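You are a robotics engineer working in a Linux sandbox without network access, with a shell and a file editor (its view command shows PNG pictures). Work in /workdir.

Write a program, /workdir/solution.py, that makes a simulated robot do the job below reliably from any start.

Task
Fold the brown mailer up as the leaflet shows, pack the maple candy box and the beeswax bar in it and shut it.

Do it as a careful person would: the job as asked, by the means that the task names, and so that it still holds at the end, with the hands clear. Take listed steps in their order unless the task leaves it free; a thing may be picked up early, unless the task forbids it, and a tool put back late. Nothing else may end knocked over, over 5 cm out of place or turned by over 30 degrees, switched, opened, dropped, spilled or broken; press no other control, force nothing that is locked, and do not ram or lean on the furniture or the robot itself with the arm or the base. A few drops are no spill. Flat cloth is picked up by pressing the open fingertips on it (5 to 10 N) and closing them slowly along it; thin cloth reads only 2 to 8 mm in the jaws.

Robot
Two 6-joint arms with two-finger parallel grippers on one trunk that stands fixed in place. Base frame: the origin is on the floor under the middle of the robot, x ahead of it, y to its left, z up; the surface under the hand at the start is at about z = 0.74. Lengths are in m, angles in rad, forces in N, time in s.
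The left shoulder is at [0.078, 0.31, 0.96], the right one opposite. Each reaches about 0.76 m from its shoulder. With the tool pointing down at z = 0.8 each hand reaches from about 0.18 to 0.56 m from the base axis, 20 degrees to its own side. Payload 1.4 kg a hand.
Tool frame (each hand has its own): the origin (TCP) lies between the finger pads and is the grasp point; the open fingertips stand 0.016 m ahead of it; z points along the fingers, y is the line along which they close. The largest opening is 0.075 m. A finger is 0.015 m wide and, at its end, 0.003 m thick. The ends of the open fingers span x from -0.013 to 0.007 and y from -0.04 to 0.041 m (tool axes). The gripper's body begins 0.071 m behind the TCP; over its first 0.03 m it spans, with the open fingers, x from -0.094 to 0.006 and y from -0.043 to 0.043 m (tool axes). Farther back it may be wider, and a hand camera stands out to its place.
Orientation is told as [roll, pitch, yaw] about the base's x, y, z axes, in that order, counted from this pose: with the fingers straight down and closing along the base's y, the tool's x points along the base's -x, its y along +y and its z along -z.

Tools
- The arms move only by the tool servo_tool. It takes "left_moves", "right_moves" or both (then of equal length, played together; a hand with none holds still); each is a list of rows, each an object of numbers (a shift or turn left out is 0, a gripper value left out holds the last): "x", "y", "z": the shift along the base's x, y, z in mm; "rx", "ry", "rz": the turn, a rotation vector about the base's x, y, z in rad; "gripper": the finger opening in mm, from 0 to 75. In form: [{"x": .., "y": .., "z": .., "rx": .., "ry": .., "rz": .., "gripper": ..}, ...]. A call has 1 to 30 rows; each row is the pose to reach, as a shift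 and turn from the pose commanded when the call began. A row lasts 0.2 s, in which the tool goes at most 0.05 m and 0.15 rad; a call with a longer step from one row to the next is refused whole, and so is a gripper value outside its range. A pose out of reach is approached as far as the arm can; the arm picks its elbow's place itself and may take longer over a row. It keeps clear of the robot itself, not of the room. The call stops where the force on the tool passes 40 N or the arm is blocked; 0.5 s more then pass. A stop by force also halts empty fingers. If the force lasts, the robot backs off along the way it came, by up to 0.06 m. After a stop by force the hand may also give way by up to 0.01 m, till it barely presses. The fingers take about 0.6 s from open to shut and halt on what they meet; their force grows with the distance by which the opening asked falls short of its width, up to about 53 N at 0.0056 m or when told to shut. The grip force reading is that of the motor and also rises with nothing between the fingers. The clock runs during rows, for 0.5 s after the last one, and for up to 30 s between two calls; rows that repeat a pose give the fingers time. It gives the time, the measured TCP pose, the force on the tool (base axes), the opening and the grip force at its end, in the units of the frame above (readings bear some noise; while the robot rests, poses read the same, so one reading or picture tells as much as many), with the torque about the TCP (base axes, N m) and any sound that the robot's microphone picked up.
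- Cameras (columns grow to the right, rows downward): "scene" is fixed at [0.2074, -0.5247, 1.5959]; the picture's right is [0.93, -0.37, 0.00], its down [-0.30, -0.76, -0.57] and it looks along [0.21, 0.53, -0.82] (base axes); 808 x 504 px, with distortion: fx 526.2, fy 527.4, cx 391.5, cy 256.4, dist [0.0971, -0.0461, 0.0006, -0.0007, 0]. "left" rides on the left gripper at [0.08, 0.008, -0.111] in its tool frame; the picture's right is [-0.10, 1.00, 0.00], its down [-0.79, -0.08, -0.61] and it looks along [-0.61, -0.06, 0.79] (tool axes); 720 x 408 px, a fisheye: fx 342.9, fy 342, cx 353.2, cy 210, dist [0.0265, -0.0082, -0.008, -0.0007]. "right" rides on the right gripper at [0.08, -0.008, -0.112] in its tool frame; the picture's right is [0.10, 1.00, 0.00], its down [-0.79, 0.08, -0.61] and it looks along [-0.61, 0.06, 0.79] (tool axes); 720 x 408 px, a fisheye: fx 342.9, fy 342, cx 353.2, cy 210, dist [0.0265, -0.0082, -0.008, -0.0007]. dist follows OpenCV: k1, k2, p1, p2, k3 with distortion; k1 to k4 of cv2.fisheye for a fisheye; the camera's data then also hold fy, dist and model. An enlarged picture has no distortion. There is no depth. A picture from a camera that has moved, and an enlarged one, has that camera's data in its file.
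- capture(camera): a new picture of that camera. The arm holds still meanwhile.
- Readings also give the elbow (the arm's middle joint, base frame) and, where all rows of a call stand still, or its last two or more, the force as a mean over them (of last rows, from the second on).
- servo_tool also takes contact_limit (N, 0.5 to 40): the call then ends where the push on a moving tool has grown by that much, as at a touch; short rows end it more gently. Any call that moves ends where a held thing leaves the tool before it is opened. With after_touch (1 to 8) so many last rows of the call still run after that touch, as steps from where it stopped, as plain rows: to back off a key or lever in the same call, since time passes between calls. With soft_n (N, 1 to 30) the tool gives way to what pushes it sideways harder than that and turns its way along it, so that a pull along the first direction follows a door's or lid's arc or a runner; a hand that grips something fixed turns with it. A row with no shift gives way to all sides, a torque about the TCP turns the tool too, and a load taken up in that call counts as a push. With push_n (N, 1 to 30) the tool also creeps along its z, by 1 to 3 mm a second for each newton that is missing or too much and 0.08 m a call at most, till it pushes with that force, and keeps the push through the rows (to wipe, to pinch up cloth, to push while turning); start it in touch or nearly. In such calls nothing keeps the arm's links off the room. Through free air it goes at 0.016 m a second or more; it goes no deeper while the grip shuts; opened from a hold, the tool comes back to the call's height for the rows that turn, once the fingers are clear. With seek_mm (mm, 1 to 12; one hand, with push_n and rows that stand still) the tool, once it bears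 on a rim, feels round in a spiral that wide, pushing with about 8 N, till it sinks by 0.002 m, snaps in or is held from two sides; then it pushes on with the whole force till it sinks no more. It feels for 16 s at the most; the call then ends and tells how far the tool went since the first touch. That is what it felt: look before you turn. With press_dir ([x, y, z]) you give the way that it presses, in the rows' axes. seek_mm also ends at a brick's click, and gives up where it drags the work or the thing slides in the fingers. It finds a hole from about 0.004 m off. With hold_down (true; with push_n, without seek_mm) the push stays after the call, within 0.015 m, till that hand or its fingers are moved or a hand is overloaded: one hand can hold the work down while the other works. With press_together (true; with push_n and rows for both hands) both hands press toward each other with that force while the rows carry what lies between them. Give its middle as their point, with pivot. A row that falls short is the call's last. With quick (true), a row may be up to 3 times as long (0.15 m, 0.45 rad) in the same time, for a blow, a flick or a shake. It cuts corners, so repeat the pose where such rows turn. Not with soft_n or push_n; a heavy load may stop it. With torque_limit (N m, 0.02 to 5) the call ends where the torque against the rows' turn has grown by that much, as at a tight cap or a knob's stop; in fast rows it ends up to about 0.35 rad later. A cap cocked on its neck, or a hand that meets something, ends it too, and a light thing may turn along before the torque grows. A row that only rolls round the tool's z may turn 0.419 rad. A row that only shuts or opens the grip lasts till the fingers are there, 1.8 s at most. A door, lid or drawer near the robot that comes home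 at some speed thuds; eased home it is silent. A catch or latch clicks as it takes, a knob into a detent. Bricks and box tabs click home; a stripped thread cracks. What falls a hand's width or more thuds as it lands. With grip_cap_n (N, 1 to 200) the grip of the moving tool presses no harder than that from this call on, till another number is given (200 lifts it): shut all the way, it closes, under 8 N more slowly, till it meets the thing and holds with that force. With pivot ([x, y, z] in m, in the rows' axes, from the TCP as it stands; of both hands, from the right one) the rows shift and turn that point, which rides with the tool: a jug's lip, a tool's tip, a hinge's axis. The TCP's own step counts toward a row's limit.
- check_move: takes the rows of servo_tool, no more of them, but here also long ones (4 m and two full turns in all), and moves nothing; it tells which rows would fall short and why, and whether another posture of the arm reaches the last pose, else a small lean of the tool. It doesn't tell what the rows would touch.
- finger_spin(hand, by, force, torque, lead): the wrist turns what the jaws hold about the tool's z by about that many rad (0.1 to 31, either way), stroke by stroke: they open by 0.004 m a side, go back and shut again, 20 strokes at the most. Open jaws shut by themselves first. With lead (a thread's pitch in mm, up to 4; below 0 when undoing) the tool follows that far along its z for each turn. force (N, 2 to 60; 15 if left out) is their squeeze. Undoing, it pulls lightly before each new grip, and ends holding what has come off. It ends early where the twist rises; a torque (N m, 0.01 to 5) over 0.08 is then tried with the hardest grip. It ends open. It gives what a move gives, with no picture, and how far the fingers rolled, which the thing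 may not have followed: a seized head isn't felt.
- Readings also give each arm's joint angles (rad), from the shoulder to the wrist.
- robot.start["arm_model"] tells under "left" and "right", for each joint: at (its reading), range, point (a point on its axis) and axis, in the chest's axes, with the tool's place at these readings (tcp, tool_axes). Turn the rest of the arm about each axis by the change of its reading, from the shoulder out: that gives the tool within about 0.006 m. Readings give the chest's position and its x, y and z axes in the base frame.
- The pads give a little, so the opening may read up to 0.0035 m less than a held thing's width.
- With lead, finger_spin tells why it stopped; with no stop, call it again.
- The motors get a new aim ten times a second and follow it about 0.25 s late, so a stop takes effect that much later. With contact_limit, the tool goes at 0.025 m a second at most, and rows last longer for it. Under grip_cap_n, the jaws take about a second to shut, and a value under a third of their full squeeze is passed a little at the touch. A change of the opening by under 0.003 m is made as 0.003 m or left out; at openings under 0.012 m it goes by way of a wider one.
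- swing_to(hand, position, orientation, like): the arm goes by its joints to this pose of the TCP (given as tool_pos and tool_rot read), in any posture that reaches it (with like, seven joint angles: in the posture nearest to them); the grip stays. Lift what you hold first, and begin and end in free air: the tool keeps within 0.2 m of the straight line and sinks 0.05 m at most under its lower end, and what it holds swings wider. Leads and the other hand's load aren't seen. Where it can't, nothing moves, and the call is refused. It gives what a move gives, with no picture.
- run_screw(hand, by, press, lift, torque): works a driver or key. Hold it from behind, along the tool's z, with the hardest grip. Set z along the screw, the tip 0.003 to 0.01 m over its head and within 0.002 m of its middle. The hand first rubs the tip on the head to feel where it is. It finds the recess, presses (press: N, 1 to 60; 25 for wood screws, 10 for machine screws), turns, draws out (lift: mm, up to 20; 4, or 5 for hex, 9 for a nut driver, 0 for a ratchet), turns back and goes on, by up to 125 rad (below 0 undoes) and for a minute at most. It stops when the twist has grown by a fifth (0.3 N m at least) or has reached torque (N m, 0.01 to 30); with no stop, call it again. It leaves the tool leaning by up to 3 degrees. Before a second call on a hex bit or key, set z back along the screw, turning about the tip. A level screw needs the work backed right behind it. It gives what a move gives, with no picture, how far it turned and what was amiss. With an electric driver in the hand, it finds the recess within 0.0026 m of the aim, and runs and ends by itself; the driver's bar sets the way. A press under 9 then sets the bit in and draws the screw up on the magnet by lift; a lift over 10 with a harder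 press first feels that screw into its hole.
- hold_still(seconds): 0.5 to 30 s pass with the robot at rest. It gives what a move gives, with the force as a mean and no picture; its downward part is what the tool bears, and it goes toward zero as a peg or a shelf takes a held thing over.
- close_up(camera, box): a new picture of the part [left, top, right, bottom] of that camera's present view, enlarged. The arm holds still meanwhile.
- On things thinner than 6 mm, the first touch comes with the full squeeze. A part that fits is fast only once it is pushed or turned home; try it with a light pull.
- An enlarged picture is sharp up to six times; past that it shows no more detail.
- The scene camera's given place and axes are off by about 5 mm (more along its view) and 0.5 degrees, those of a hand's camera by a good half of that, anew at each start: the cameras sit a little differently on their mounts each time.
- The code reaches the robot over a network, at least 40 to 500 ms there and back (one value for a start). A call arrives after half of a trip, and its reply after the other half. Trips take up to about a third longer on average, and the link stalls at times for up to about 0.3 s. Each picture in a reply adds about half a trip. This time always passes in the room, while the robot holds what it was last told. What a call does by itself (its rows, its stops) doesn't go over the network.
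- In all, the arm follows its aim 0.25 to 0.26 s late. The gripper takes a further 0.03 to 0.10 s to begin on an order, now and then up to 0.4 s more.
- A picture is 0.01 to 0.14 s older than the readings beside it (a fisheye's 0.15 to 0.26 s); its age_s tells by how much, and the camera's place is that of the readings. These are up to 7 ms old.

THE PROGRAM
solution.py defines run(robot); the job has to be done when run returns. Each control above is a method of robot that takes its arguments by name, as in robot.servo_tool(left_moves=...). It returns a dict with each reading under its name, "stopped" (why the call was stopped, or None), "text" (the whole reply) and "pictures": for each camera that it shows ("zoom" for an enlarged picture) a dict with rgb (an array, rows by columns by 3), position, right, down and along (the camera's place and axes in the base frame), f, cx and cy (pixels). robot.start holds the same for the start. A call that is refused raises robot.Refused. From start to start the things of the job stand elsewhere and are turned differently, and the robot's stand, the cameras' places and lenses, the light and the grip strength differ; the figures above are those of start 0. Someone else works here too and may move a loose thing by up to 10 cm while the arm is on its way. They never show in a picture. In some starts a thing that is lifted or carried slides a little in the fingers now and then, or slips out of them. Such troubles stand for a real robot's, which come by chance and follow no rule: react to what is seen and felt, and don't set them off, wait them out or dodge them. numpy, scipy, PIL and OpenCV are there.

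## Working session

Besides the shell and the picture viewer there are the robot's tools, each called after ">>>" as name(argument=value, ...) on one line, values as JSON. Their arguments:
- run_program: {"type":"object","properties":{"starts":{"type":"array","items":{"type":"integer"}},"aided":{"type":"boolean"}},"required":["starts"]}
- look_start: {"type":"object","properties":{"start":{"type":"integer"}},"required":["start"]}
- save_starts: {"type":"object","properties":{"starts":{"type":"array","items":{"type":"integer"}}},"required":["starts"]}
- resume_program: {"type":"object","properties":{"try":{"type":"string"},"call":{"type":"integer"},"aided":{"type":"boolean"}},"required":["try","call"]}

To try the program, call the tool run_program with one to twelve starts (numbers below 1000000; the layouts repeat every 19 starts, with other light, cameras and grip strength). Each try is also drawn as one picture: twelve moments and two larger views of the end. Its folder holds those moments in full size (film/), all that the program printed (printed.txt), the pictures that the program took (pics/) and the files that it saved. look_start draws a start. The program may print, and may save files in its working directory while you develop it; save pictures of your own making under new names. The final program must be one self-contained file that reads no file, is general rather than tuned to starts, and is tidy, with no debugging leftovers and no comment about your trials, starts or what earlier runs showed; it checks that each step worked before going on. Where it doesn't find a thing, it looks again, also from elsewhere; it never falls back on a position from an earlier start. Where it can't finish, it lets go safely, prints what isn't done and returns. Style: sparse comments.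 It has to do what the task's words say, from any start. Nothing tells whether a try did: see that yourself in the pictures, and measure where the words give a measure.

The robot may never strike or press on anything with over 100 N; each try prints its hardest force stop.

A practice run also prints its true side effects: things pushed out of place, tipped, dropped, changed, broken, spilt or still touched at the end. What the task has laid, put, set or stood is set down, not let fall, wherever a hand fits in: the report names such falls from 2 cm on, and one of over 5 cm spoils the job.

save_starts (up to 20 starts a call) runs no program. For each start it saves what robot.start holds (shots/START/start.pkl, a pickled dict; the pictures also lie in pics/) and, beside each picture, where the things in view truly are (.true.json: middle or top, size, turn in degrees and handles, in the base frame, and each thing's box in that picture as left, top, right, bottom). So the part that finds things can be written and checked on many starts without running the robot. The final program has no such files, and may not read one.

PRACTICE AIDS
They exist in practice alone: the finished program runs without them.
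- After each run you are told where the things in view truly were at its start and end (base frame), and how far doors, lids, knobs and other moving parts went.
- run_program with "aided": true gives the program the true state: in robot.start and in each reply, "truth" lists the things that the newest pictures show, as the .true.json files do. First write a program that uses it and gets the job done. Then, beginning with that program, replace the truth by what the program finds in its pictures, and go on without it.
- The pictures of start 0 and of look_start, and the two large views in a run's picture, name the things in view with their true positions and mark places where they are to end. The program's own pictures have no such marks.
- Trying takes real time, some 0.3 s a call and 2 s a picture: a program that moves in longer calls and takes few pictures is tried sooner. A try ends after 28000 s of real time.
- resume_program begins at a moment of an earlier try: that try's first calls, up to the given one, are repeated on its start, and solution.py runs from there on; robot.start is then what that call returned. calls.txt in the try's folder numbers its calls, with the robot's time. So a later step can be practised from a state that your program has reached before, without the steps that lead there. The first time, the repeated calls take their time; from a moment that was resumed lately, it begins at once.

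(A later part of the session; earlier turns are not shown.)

```bash
cd /workdir && wc -l src/*.py dev/harness.py && cat src/e_job.py
```

```text
  288 src/a_core.py
  198 src/b_motion.py
  262 src/c_vision.py
  272 src/d_job.py
  604 src/e_job.py
  125 dev/harness.py
 1749 total


# ---------------------------------------------------------------- the job

# Lid angle, tuck flap angle, force down and force backward, and play between the fingers.
SHUTTING = [(12, 110, 1.5, 0, 5), (25, 112, 1.5, 0.2, 4), (33, 117, 2, 0.5, 2), (39, 124, 2, 0.8, 0),
            (43, 128, 2, 0.9, 0), (52, 124, 2.5, 0.8, 0), (62, 121, 3.5, 0.7, 0), (69, 119, 4, 0.7, 0)]


def step(name, done, action, *subject):
    return name, functools.partial(done, *subject), functools.partial(action, *subject)


class Job(Workplace):
    """The steps. Card springs back to about 0.6 of the angle that it was held at, so most folds go far past square."""

    def on_wing(self, arm, angles, gap=0, depth=30, out=90, near=-20, pace=15):
        """The fingers on both faces of the lid's wing, with the hinges at these angles."""
        return self.at(arm, 178, 77 + depth, 1.4, out=out, near=near, gap=gap, pace=pace,
                       m=self.m.changed(angles), panel=('wing', arm.side))

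    def take_wing(self, arm, angle, near=-20):
        """Pinches the wing and turns it to the angle."""
        wing = 'wing', arm.side
        out = 90 - angle + self.m[wing]
        self.travel({arm: self.on_wing(arm, {}, 60, 80, out, near)})
        self.go(arm, self.on_wing(arm, {}, 60, 30, out, near), self.on_wing(arm, {wing: angle}, near=near), rest=3)
        say(self, 'take wing', arm)  #D
        check(arm.has_card(), 'the fingers missed the wing')

    def lift_wing(self, attempt):
        """Lifts the edge of the right wing off the table, so that it serves as a handle."""
        arm, push = self.right, 7 + 1.5 * (attempt % 3)

        def aim(v, z, force=(0, 0, 0), pace=4):
            return self.at(arm, 181, v, z, out=10, gap=60, finger=1, force=force, pace=pace)

        def arc(angle, inward, up=0.5):
            return aim(77 + 54 * cos(angle), 54 * sin(angle), pace=8, force=(
                0, -inward * cos(0.75 * angle) - up * sin(angle), up * cos(angle) - inward * sin(0.75 * angle)))

        self.hope = {('wing', RIGHT): 25}
        self.travel({arm: aim(145, 25)})
        self.press(self.left, 178, 30, 22, yaw=20)
        self.go(arm, aim(141, 0, (0, 0, -1)), aim(126, 0, (0, 0, -1)), aim(131, 0, (0, -push, -1)))
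        say(self, 'touch', arm, 1)  #D
        self.go(arm, *[arc(angle, push) for angle in range(8, 66, 8)], rest=5)
        say(self, 'lift', arm, 1)  #D
        self.go(arm, arc(32, push, 0), arc(32, 0, 0), aim(146, 45, pace=15))
        self.lift(self.left)
        self.look()

    def fold_back(self, attempt):
        """Folds the back wall by the right wing."""
        arm, holder, wing = self.right, self.left, ('wing', RIGHT)

        def lean(back):
            return np.interp(back, [0, 30, 70, 100, 130], [52, 45, 15, -8, -15])

        def aim(back, gap=0, lid=None, depth=30, down=0, effort=1, rest=0, pace=12):
            lid = lid or np.interp(back, [0, 70, 100], [0, 70, 90])
            m = self.m.changed({'back': back, 'lid': lid - back, wing: lean(back)})
            bend = np.clip(back - lid - 0.4 * rest, 0, max(17, (back - lid) / 2))
            push = effort * (0.080 * min(back / 2, back - rest) + 0.072 * bend)
            if back < 90:
                force = -push * sin(back), 0, push * cos(back)
            else:
                down = min(down, push / max(-cos(back), 1e-3))
                force = -(push + down * cos(back)) / sin(back), 0, -down
            return self.at(arm, *m.point(wing, 178, 77 + depth, 1.4, RIGHT), out=90 - lean(back), near=-20, roll=lid,
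                           gap=gap, force=force, pace=pace, m=m)

        if self.m['back'] < 20:
            self.bring(np.clip(self.far - 302, 290, 325), 10, -17)
            retry(lambda: self.m[wing] > 14, self.lift_wing, 5, self.recover)
            under = [self.at(arm, 178, v, z, out=out, near=-20, gap=50, finger=1, pace=10)
                     for v, z, out in ((150, 25, 30), (140, 7, 35), (110, 12, 38))]
            self.travel({arm: under[0]})
            self.press(holder, -25, 38, 25, yaw=6, gap=56, out=46)
            self.go(arm, *under, aim(0, 14), aim(0), rest=3)
            say(self, 'pinch', arm)  #D
            check(arm.has_card(), 'the fingers missed the wing')
        else:
            self.stand_by(arm)
            self.press(holder, -25, 38, 25, yaw=6, gap=56, out=46)
            self.take_wing(arm, lean(self.m['back'] + self.m['lid']))
        self.hope = {'back': 78, 'lid': -26, wing: -2}
        self.go(arm, *[aim(back) for back in range(10, 121, 10) if back > self.m['back']], aim(120, down=10))
        say(self, 'down', arm)  #D
        self.go(holder, holder.aim.shifted(), self.at(holder, -30, 200, 60, out=40, spin=90, yaw=10))
        self.go(arm, aim(130, down=12, pace=8), aim(140, down=14, pace=8), aim(148, down=14, pace=8), rest=2)
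        for down in (17, 20, 23, 26):
            if self.where(arm)[2] > 96:
                self.go(arm, aim(152, down=down, effort=down / 14), rest=2)
        self.go(arm, aim(150, down=14))
        self.wait(8)
        say(self, 'held', arm)  #D
        self.go(arm, *[aim(back, down=6, rest=85) for back in (140, 130, 120)], aim(110, lid=80, effort=0),
                aim(95, lid=65, effort=0))
        self.go(arm, aim(95, 40, lid=65, effort=0), aim(95, 40, lid=65, depth=85, effort=0))
        self.look()

    def tip_forward(self, attempt):
        """Starts the front crease: holds the front wall flat and tips the rest up over it."""
        arm, holder, wing = self.right, self.left, ('wing', RIGHT)
        self.bring(385, 0, 0)

        def aim(tilt):
            back = np.interp(tilt, [0, 40], [self.m['back'] + 5, 69])
            grip = self.on_wing(arm, {'back': back, 'lid': self.m['lid'] - 0.3 * tilt, wing: 35})
            return grip.turned(self.m.world([-54, 0, 1.4]), turn(-self.m.R[:, 1] * np.radians(tilt)))

        self.take_wing(arm, 35)
        self.press(holder, -80, 32, 15 + 4 * attempt, out=48, gap=20, yaw=22)
        self.hope = {'front': 26, wing: 9, 'x': self.m['x'] + 15}
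        self.go(arm, *map(aim, range(10, 61, 5)), rest=15)
        say(self, 'up', arm)  #D
        self.go(arm, *map(aim, (50, 38, 26)))
        self.go(holder, holder.aim.shifted(), holder.aim.shifted(self.m.R @ [0, 50, 60]))
        self.go(arm, *map(aim, (15, 5, 0)), self.on_wing(arm, {}, 60, 30, 55), self.on_wing(arm, {}, 60, 90, 55))
        self.look()

    def fold_front(self, attempt):
        arm, holder = self.right, self.left
        retry(lambda: self.m['front'] > 15, self.tip_forward, 3, self.recover)

        def aim(angle, radius=50, push=None, rest=self.m['front'], gap=0):
            push = 0.1 * np.clip(angle - rest, 0, angle / 2) if push is None else push
            u, z = -54 - radius * cos(angle) - 4 * sin(angle), 1.4 + radius * sin(angle) - 2 * cos(angle)
            return self.at(arm, u, 45, z, out=35, spin=90, roll=np.interp(angle, [30, 90, 140], [3, 15, 0]), gap=gap,
                           m=self.m.changed({'front': angle}),  #D
                           finger=1, force=Ry(angle) @ [0.15 * push, 0, push], pace=8)

        first, self.hope = self.m['front'] - 16, {'front': 85}
        self.stand_by(arm)
        self.press(holder, 20, 60, 26, out=35, gap=10, yaw=10)
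        self.travel({arm: aim(first + 12, 75, 0)})
        self.go(arm, aim(first, 66, 0))
        say(self, 'low', arm)  #D
        self.go(arm, *[aim(angle) for angle in range(20, 131, 10) if angle > first],
                aim(140, push=9), aim(146, push=16 + 3 * attempt))
        self.wait(9)
        say(self, 'held', arm)  #D
        self.go(arm, *[aim(angle, rest=88, gap=70 - angle / 2) for angle in range(140, 60, -10)],
                aim(70, 95, 0, gap=35))
        self.stand_by(arm)
        self.lift(holder)
        self.look()

    def fold_ear(self, arm, wall, top):
        """Pushes an ear round with a fingertip."""
        ear, way = (wall + ' ear', arm.side), 1 if wall == 'back' else -1

        def aim(angle, radius=38, rest=self.m[ear], pace=9):
            push = 0.87 * np.clip(angle - rest, 0, max(13, angle / 2)) / radius
            if wall == 'back':
                point = 71, 85 + radius, 1.4 - np.interp(angle, [0, 90, 145], [8, 5, 7])
                lean = {'out': 56, 'yaw': np.interp(angle, [0, 60, 145], [12, 14, 36])}
            else:
                point = -70, 85 + radius, -3.6
                lean = {'out': 45, 'spin': np.interp(angle, [50, 120], [108, 65])}
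            return self.at(arm, *self.m.changed({ear: angle}).point(ear, *point, arm.side), pace=pace,
                           m=self.m.changed({ear: max(angle, rest)}),  #D
                           force=(-way * push * cos(angle), -push * sin(angle), 0), **lean)

        start = self.m[ear]
        self.travel({arm: aim(start - 14, 68)})
        self.go(arm, aim(start - 18, pace=15), *map(aim, np.arange(top, start, -10)[::-1]))
        self.wait(6)
        say(self, 'held ' + wall, arm)  #D
        self.go(arm, *[aim(angle, rest=92) for angle in np.arange(top - 10, 60, -10)], aim(60, 62, rest=92))
        self.m = self.m.changed({ear: 92})

    def fold_ears(self, arm, attempt):
        self.bring(382, 0, 0)
        self.hope = {('back ear', arm.side): 92, ('front ear', arm.side): 92}
        self.press(self.other(arm), 0, 150, 24, out=35)
        for wall in ('back', 'front'):
            if not self.ear_in(wall, arm.side):
                self.fold_ear(arm, wall, (158 if wall == 'back' else 152) + 8 * attempt)
        self.lift(self.other(arm))
        self.look()

    def ear_in(self, wall, side):
        return self.m[wall + ' ear', side] > 80

    def stand_lid(self, attempt):
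        """Brings the back wall and the lid upright, and bends the right wing out of the side wall's way."""
        arm, holder, wing = self.right, self.left, ('wing', RIGHT)

        def aim(back, lid, near, gap=0, depth=30):
            angles = {'back': back, 'lid': lid, wing: np.interp(back + lid, [30, 92, 106], [38, -6, -26])}
            return self.on_wing(arm, angles, gap, depth, near=near)

        self.bring(382, 0, 0)
        self.hope = {'back': 86, 'lid': 1, wing: -5}
        self.press(holder, -8, 147, 24, out=45, gap=60)
        self.take_wing(arm, np.interp(self.m['back'] + self.m['lid'], [30, 90], [38, 15]), -14)
        self.go(arm, *[aim(*angles, -14) for angles in np.linspace([self.m['back'], self.m['lid']], [80, -10], 4)],
                aim(80, -10, -14, 14), aim(80, -10, -14, 14), aim(80, -10, -38, 14), aim(80, -10, -38), rest=3)
        say(self, 'regrip', arm)  #D
        self.go(arm, *[aim(*angles, -38) for angles in np.linspace([80, -10], [96 + 5 * attempt, 14], 6)])
        self.wait(5)
        say(self, 'forward', arm)  #D
        self.go(arm, aim(89, 1, -38), aim(89, 1, -38, 50), aim(89, 1, -38, 50, 80))
        self.lift(holder)
        self.look()

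    def roll_side(self, arm, attempt):
        """Stands a side wall up, rolls it over the ears and presses its tabs home."""
        holder, side = self.other(arm), arm.side
        outer, top, inner = (('outer', side), ('top', side), ('inner', side))

        def scoop(v, z, yaw=20, pace=12):
            return self.at(arm, -8, v, z, out=52, yaw=yaw, pace=pace)

        def curl(wall, fold, gap=None, out=None, grip=None, depth=38, near=44, push=0, force=(0, 0, 0), pace=10):
            """The inboard finger on the inner wall; with grip, the outboard one that far up the outer wall."""
            share = np.interp(fold, [0, 24, 102, 155], [0, 12, 80, 80])
            m = self.m.changed({outer: wall, top: share, inner: fold - share})
            u = np.interp(near, [10, 44], [-8, 30])
            point = m.point(inner, u, 158.2 + depth, 0, side)
            if grip:
                across = m.point(outer, u, 88.3 + grip, 0, side) - point
                gap, out = norm(across), np.degrees(np.arctan2(-across[2], across[1]))
            return self.at(arm, *point, out=out, near=near, gap=gap, finger=-1, m=m, pace=pace,
                           force=force + Rx(wall + fold) @ [0, 0, push])

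        def squeeze(z, gap, out, pace=30):
            return self.at(arm, 30, 90, z, near=44, out=out, gap=gap, finger=1, pace=pace,
                           force=(0, -1, -1.5 if gap > 25 else 0))

        def palm(z, down=0, gap=0, pace=5):
            return self.at(arm, 30, 85, z, near=44, gap=gap, force=(0, 0, -down), pace=pace, back=85)

        self.bring(384, 0, 0)
        self.clicks, self.hope = 0, rolled_wall(side) | {'front': 89, 'back': 89}
        self.travel({arm: scoop(240, 40)})
        for each in self.arms:
            self.settle(each)
        self.take_front(holder)
        tipped = self.on_front(holder, 88, force=1.5).turned(self.m.world([0, -88 * side, 0]),
                                                             turn(self.m.R[:, 0] * np.radians(7) * side))
        self.go(holder, self.on_front(holder, 88), tipped, rest=2)
        self.go(arm, scoop(240, 25), scoop(235, 11, pace=6), scoop(198, 11, 15))
        self.move({arm: [curl(15, 10, 0, 55, near=10)], holder: [self.on_front(holder, 86)]})
        self.go(holder, self.on_front(holder, 86, force=18), rest=2)
        say(self, 'set', holder)  #D
        self.go(arm, *[curl(wall, 11, gap, 50, near=near, push=1.2, force=(0.6, 0, 0))
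                       for wall, gap, near in ((30, 10, 18), (45, 40, 26), (60, 72, 34), (75, 72, 42), (90, 72, 44))])
        say(self, 'up', arm, -1)  #D
        self.go(arm, *[curl(90, fold, 72, 45, push=2.8) for fold in (25, 40, 55, 70)],
                curl(90, 85, 72, 40, push=2.8, force=(0, -0.5, 0)),
                curl(90, 102, 68, 35, depth=42, push=2.8, force=(0, -1, 0)))
        say(self, '102', arm, -1)  #D
        self.go(arm, curl(90, 118, grip=24, depth=46, force=(0, -1, -2.5), pace=6),
                curl(90, 135, grip=20, depth=50, force=(0, -1, -2), pace=6), squeeze(14, 40, 4, pace=5),
                squeeze(14, 34, 0), squeeze(14, 28, 0), squeeze(15, 22, 0), squeeze(16, 16, 3), squeeze(16, 10, 6),
                squeeze(16, 10, 6).shifted(gap=0), rest=4)
        say(self, 'squeezed', arm, -1)  #D
        if arm.gap < 13:
            self.go(arm, palm(14), grip_cap_n=6, rest=1)
            self.go(arm, palm(12, 10), palm(12, 20), palm(12, 25), rest=2)
            say(self, 'palm', arm)  #D
            self.go(arm, palm(12, 25, 15), palm(12, 31, 15), rest=3)
            say(self, 'palm', arm)  #D
        self.go(arm, palm(14), palm(14, gap=30), palm(85, gap=30, pace=15), grip_cap_n=200)
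        self.leave_front(holder)
        self.look()
        for force in (17, 25):
            if self.m.rolled(side) and self.clicks < 2:
                self.hold_wall(arm, force)
                self.lift(arm, 15)

    def on_item(self, arm, place, z, gap=75, near=0, out=0, pace=30):
< truncated lines 284-318 >
...t)  #D
            if error > 3.5:
                item.place = None
                continue
            skew = (item.place.yaw - place.yaw + 90) % 180 - 90
            if norm(item.place.origin - place.origin) > 15 or abs(skew) > 10:
                continue
            place = Place(*item.place.origin[:2], place.yaw + skew)
            aim = self.on_item(arm, place, 5 + abs(out) / 3, near=near, out=out, pace=10)
            self.go(arm, aim.shifted(UP * 25, pace=12), aim, rest=1)
            self.go(arm, aim.shifted(gap=0), grip_cap_n=10, rest=5)
            say(self, 'grip', arm)  #D
            if arm.holds(item):
                self.go(arm, aim.shifted(UP * 18, gap=0, pace=9), carrying=True)
                return arm, near
            self.go(arm, aim, aim.shifted(UP * 45))
        raise Trouble(f'the {item.name} could not be gripped')

    def park(self, item, attempt):
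        self.set_aside(item, *self.pick(item, (0, 15, 30)))

    def set_aside(self, item, arm, near):
        """Sets the item down where it is out of the way and easy to take again."""
        blocked = ~self.bare | (norm(GRID - self.m.origin) < 225)
        for other in self.items:
            if other is not item and other.place:
                blocked |= norm(GRID - other.place.origin) < 55
        room = cv2.distanceTransform(np.uint8(~blocked), cv2.DIST_L2, 5) * CELL
        cost = norm(GRID[..., :2] - [460, 410 * arm.side]) + 5 * np.maximum(70 - room, 0)
        place = Place(*GRID.reshape(-1, 3)[cost.argmin(), :2], 0)
        self.travel({arm: self.on_item(arm, place, 24, 0, near)}, load=item)
        self.go(arm, self.on_item(arm, place, 4, 0, near, pace=5), carrying=True, rest=1)
        check(arm.holds(item), f'the {item.name} slipped')
        self.go(arm, self.on_item(arm, place, 4, 75, near), self.on_item(arm, place, 45, 75, near, pace=15))
        self.go(arm, arm.aim, grip_cap_n=200)
        item.place = place

    def parked(self, item):
        return item.place and abs(item.place.origin[1]) > 350 and item.place.yaw == 0

    def corners(self, item):
        """The u and v of the item's corners."""
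        return self.m.local(item.place.world(item.corners)).T[:2]

    def boxed(self, item):
        return item.place and (np.abs(self.corners(item).mean(1)) < [45, 72]).all()

    def berth(self, item):
        """Where across the box the item is to lie: the first one on the left."""
        return (49 - 0.35 * item.size[1]) * (LEFT if item is self.items[0] else RIGHT)

    def packed(self, item):
        """Whether it lies in its half of the box, clear of where the wings and the tuck flap come down."""
        if self.boxed(item):
            u, v = self.corners(item)
            return u.min() > -49 and np.abs(v).max() < 71 and (v * np.sign(self.berth(item))).min() > -7

    def look_in(self, item):
        error, place = min((find_item(item, view, CARD) for view in self.look()), key=lambda found: found[0])
        item.place = place  #D
        dev_item(self, item, error, *self.m.local(place.origin)[:2].round())  #D
        item.place = place if error < 6 else None

    def lay_in(self, item):
        """Lays the item in the box, leaning the hand inward so that the fingers clear the wall."""
        for each in self.arms:
            self.stand_by(each)
        arm, near = self.pick(item, (30,))
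        berth, width = self.berth(item) * arm.side, item.size[1]
        way = np.sign(berth)

        def aim(u, v, z, gap=0, pace=20):
            return self.at(arm, u, v, z, near=near, out=-7 * way, gap=gap, pace=pace)

        try:
            self.travel({arm: aim(-4, 200, 88)}, load=item)
            self.go(arm, aim(-4, berth - 9 * way, 88), carrying=True, rest=1)
            check(arm.holds(item), f'the {item.name} slipped')
            self.go(arm, aim(-2, berth - 2 * way, 25, pace=12), aim(0, berth, 11, pace=5), aim(4, berth, 9, pace=3),
                    carrying=True, rest=1)
        except Trouble:
            if arm.holds(item):
                arm.take_over(arm.sent)
                self.go(arm, arm.aim.shifted(UP * (88 - self.where(arm)[2]), pace=15), aim(-4, 200, 88), carrying=True)
                self.set_aside(item, arm, near)
            raise
        say(self, 'down', arm)  #D
        self.go(arm, aim(2, berth, 9, width + 7), rest=2)
        self.go(arm, aim(-4, berth - 3 * way, 30, width + 7, pace=10),
                aim(-4, berth - 10 * way, 88, width + 7, pace=15))
        self.go(arm, aim(-4, 170, 110, width + 7), grip_cap_n=200)

    def nudge(self, item):
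        """Slides an item that lies amiss in the box, with both fingertips on its top."""
        arm = self.left if self.berth(item) > 0 else self.right
        u, v = self.corners(item).mean(1)
        skew = (item.place.yaw - self.m.yaw + 90) % 180 - 90
        start, end = (self.at(arm, u, v * arm.side, CARD + item.size[2], near=33, yaw=yaw * arm.side, gap=24, pace=5)
                      for u, v, yaw in ((u, v, skew / 2), (10, self.berth(item), -skew / 2)))
        force = 3 * (end.p - start.p) / norm(end.p - start.p) - 6 * UP
        self.hold_wall(self.other(arm))
        self.travel({arm: start.shifted(UP * 70)})
        self.go(arm, start.shifted(UP * 10, pace=15), start, start.shifted(force=-6 * UP), start.shifted(force=force),
                end.shifted(force=force, pace=5), end, end.shifted(UP * 70, pace=15))
        self.lift(self.other(arm), 15)

    def pack(self, item, attempt):
        if attempt:
            self.look_in(item)
        if not self.boxed(item):
            if not self.parked(item):
                self.park(item, attempt)
            self.lay_in(item)
            self.look_in(item)
        for _ in range(2):
            if self.boxed(item) and not self.packed(item):
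                self.nudge(item)
                self.look_in(item)

    def bend_wings(self, attempt):
        """Turns both wings inward as far as the hands can follow."""
        def aim(arm, angle=None, gap=0, off=0):
            wing = 'wing', arm.side
            return self.at(arm, 180 + off * sin(50), 110 + off * cos(50), 1.4, out=90, near=-50, gap=gap, pace=20,
                           m=self.m.changed({wing: angle or self.m[wing]}), panel=wing)

        self.bring(382, 0, 0)
        self.hope = {('wing', LEFT): 48, ('wing', RIGHT): 48}
        self.travel({arm: aim(arm, gap=50, off=55) for arm in self.arms})
        self.move({arm: [aim(arm, gap=50), aim(arm)] for arm in self.arms}, rest=3)
        say(self, 'pinch', self.left)  #D
        check(all(arm.has_card() for arm in self.arms), 'the fingers missed a wing')
        self.move({arm: [aim(arm, angle) for angle in range(15, 86, 10)] for arm in self.arms})
        self.wait(7)
        self.move({arm: [aim(arm, 70), aim(arm, 55), aim(arm, 52, 30), aim(arm, 52, 30, 65)] for arm in self.arms})
        self.look()

    def hold_wall(self, arm, force=15, v=80):
        """Holds the box down by the top of a side wall."""
        self.bear(arm, self.at(arm, -28, v, 70, out=62, spin=90, gap=20), force)

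    def crease_wing(self, arm, attempt):
        """Squeezes a wing nearly flat on the lid, so that it springs back to square."""
        def aim(v, gap, behind, push=0, pace=10):
            return self.at(arm, 178, v, -behind, out=90, near=np.interp(v, [34, 102], [-13, -22]), gap=gap, finger=1,
                           force=(0, -push, 0), panel='lid', pace=pace)

        self.bring(382, 0, 0)
        self.hope = {('wing', arm.side): 90}
        self.hold_wall(self.other(arm))
        self.travel({arm: aim(140, 40, 12)})
        self.go(arm, aim(102, 40, 12), aim(72, 48, 11, 2), aim(55, 44, 3, 3), aim(40, 36, 0, 2), aim(30, 32, 0, 1.5),
                aim(30, 23 - 1.5 * attempt, 0, 0.8), rest=3)
        self.wait(7)
        say(self, 'held', arm)  #D
        self.go(arm, *[aim(v, gap, 3) for v, gap in ((33, 36), (38, 46), (44, 54), (50, 60), (54, 66), (58, 74))],
                rest=2)
        say(self, 'opened', arm)  #D
        self.go(arm, aim(66, 74, 6), aim(130, 74, 6, pace=20))
        self.lift(self.other(arm), 15)
        self.look()

    def fold_tuck(self, attempt):
        """Folds the tuck flap, leaning the lid back so that the hand can follow."""
        arm, holder = self.right, self.left

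        def aim(tuck, lid=self.m['lid'], gap=0, off=0, push=0):
            m = self.m.changed({'tuck': tuck, 'lid': min(lid, 74 - tuck)})
            return self.at(arm, 252 + off * sin(50), 5 + off * cos(50), 1.4, out=90, near=-50, gap=gap, m=m,
                           panel='tuck').shifted(force=self.m.R[:, 0] * push, pace=20)

        self.bring(382, 0, 0)
        start, self.hope = self.m['tuck'], {'tuck': 70, 'lid': -10}
        self.hold_wall(holder, 18)
        self.travel({arm: aim(start, gap=50, off=60)})
        self.go(arm, aim(start, gap=50), aim(start), rest=3)
        say(self, 'pinch', arm)  #D
        check(arm.has_card(), 'the fingers missed the tuck flap')
        self.go(arm, *[aim(tuck, push=2) for tuck in range(13, 134, 10) if tuck > start])
        self.wait(7)
        say(self, 'held', arm)  #D
        self.go(arm, *[aim(tuck, 0) for tuck in range(124, 73, -10)], rest=8)
        self.go(arm, aim(80, 0), aim(80, 0, 36), aim(80, 0, 36, 60))
        self.lift(holder, 15)
        self.look()

    def open_lid(self, attempt):
        """Lifts a half-shut lid by its tuck flap and leans it back, so that it stays up."""
        def aim(lid, v=52, under=12):
            point = self.m.changed({'lid': lid}).point('tuck', 251, v, CARD + under, RIGHT)
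            return self.at(self.right, *point, out=75, spin=90, yaw=15, pace=12)

        start, self.hope = self.m['lid'], {'lid': -3}
        self.hold_wall(self.left)
        self.travel({self.right: aim(start, 110, 16)})
        self.go(self.right, aim(start, under=16), *map(aim, np.linspace(start, -46 - 5 * attempt, 8)))
        self.wait(5)
        say(self, 'opened', self.right)  #D
        self.go(self.right, aim(-5), aim(10), aim(10, 110))
        self.lift(self.left, 15)
        self.look()

    def flap_steps(self):
        return [*[step(f'fold the {arm.name} wing', lambda arm: self.m['wing', arm.side] > 89.3, self.crease_wing, arm)
                  for arm in self.arms],
                step('fold the tuck flap', lambda: self.m['tuck'] > 67, self.fold_tuck)]

    def shut_lid(self, attempt):
        """Bears the lid down with a finger on it and one on the tuck flap, which it steers in behind the front wall."""
        arm, holder = self.right, self.left

        def pads(lid, tuck):
            m = self.m.changed({'back': 90, 'lid': lid, 'tuck': tuck})
            return m.point('tuck', np.interp(lid, [10, 40], [259, 264]), 0, 0, RIGHT), m.point('lid', 177, 0, 0, RIGHT)

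        def astride(lid, tuck, down=0, backward=0, slack=0):
            front, rear = pads(lid, tuck)
            roll = min(15, np.degrees(np.arctan2(front[2] - rear[2], rear[0] - front[0])))
            gap = min(72, (rear - front) @ [cos(lid), 0, sin(lid)] / cos(lid + roll) + slack)
            return self.at(arm, *front + Ry(roll) @ [gap / 2, 0, 0], out=np.interp(lid, [-14, 35], [54, 22]), spin=90,
                           m=self.m.changed({'back': 90, 'lid': lid, 'tuck': tuck}),  #D
                           roll=-roll, gap=gap, force=(backward, 0, -down), pace=8)

        def on_lid(lid, down, roll=0, gap=75):
            return self.at(arm, *pads(lid, 0)[1] - Ry(roll) @ [gap / 2, 0, 0], out=22, spin=90, roll=-roll, gap=gap,
                           m=self.m.changed({'back': 90, 'lid': lid, 'tuck': 95}),  #D
                           force=(0, 0, -down), pace=6)

        retry(lambda: self.m['lid'] < 8, self.open_lid, 3, self.recover)
        for _, done, action in self.flap_steps():
            retry(done, action, 3, self.recover)
        if 'badshut' in FAULT and not attempt: astride = (lambda f: lambda lid, tuck, *a, **k: f(lid, min(tuck, 85), *a, **k))(astride)  #D
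        self.bring(382, 0, 0)
        self.hold_wall(holder, v=81.5)
        lid, tuck = self.m['lid'], self.m['tuck']
        first, level, backward = astride(lid, tuck, slack=30), max(tuck + 8, 100 - lid), 0
        self.hope = {'lid': 15, 'tuck': 78}
        self.travel({arm: first.shifted(UP * 28)})
        self.go(arm, first, astride(lid + 3, level, 1, slack=25), astride(lid + 3, level, 1, slack=5), rest=1)
        for lid, tuck, down, more, slack in SHUTTING:
            self.go(arm, astride(lid, tuck, down, backward + more, slack))
            say(self, f'{lid} {tuck} {backward:.1f}', arm)  #D
            backward = np.clip(0.6 * backward + (arm.aim.p - arm.p) @ self.m.R[:, 0] / 9, -0.5, 4)
            if norm(arm.aim.p - arm.p) > 20:
                self.go(arm, arm.aim.shifted(UP * 10, gap=75))
                break
        else:
            self.hope = {'lid': 91, 'tuck': 89}
            self.go(arm, on_lid(72, 6, -18, 54), on_lid(77, 8, -4, 60), on_lid(80, 8), on_lid(90, 8), rest=3)
            self.wait(8)
            say(self, 'held', arm)  #D
            self.lift(arm, 60)
        self.go(arm, self.at(arm, 0, 0, 200, out=35, spin=90, gap=75))
        self.lift(holder, 15)
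        self.look()

    def steps(self):
        """Each step's name, whether it is done, and what does it."""
        def ears_in(arm):
            return self.ear_in('back', arm.side) and self.ear_in('front', arm.side)

        return [
            step('find the mailer', lambda: self.far, self.find_mailer),
            *[step(f'set the {item.name} aside', self.parked, self.park, item) for item in self.items],
            step('fold the back wall up', lambda: self.m['back'] > 68, self.fold_back),
            step('fold the front wall up', lambda: self.m['front'] > 76, self.fold_front),
            *[step(f'fold the {arm.name} ears in', ears_in, self.fold_ears, arm) for arm in self.arms[::-1]],
            step('stand the lid up', lambda: self.m['back'] > 82 and self.m['lid'] > -12, self.stand_lid),
            *[step(f'roll the {arm.name} wall', lambda arm: self.m.rolled(arm.side), self.roll_side, arm)
              for arm in self.arms],
            *[step(f'pack the {item.name}', self.packed, self.pack, item) for item in self.items],
            step('bend the wings', lambda: min(self.m['wing', LEFT], self.m['wing', RIGHT]) > 35, self.bend_wings),
            *self.flap_steps(),
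            step('shut the lid', lambda: self.m['lid'] > 83, self.shut_lid)]

    def recover(self):
        self.leeway = 6
        self.let_go()
        for arm in self.arms:
            with contextlib.suppress(Trouble):
                self.settle(arm)
        if self.far:
            self.look()


def run(robot):
    job = Job(robot)
    steps = job.steps()
    try:
        while steps:
            retry(*steps[0][1:], 6, job.recover)
            del steps[0]
    except Trouble as trouble:
        job.let_go()
        print(f'Gave up: {trouble}. Not done:', ', '.join(step[0] for step in steps))
```

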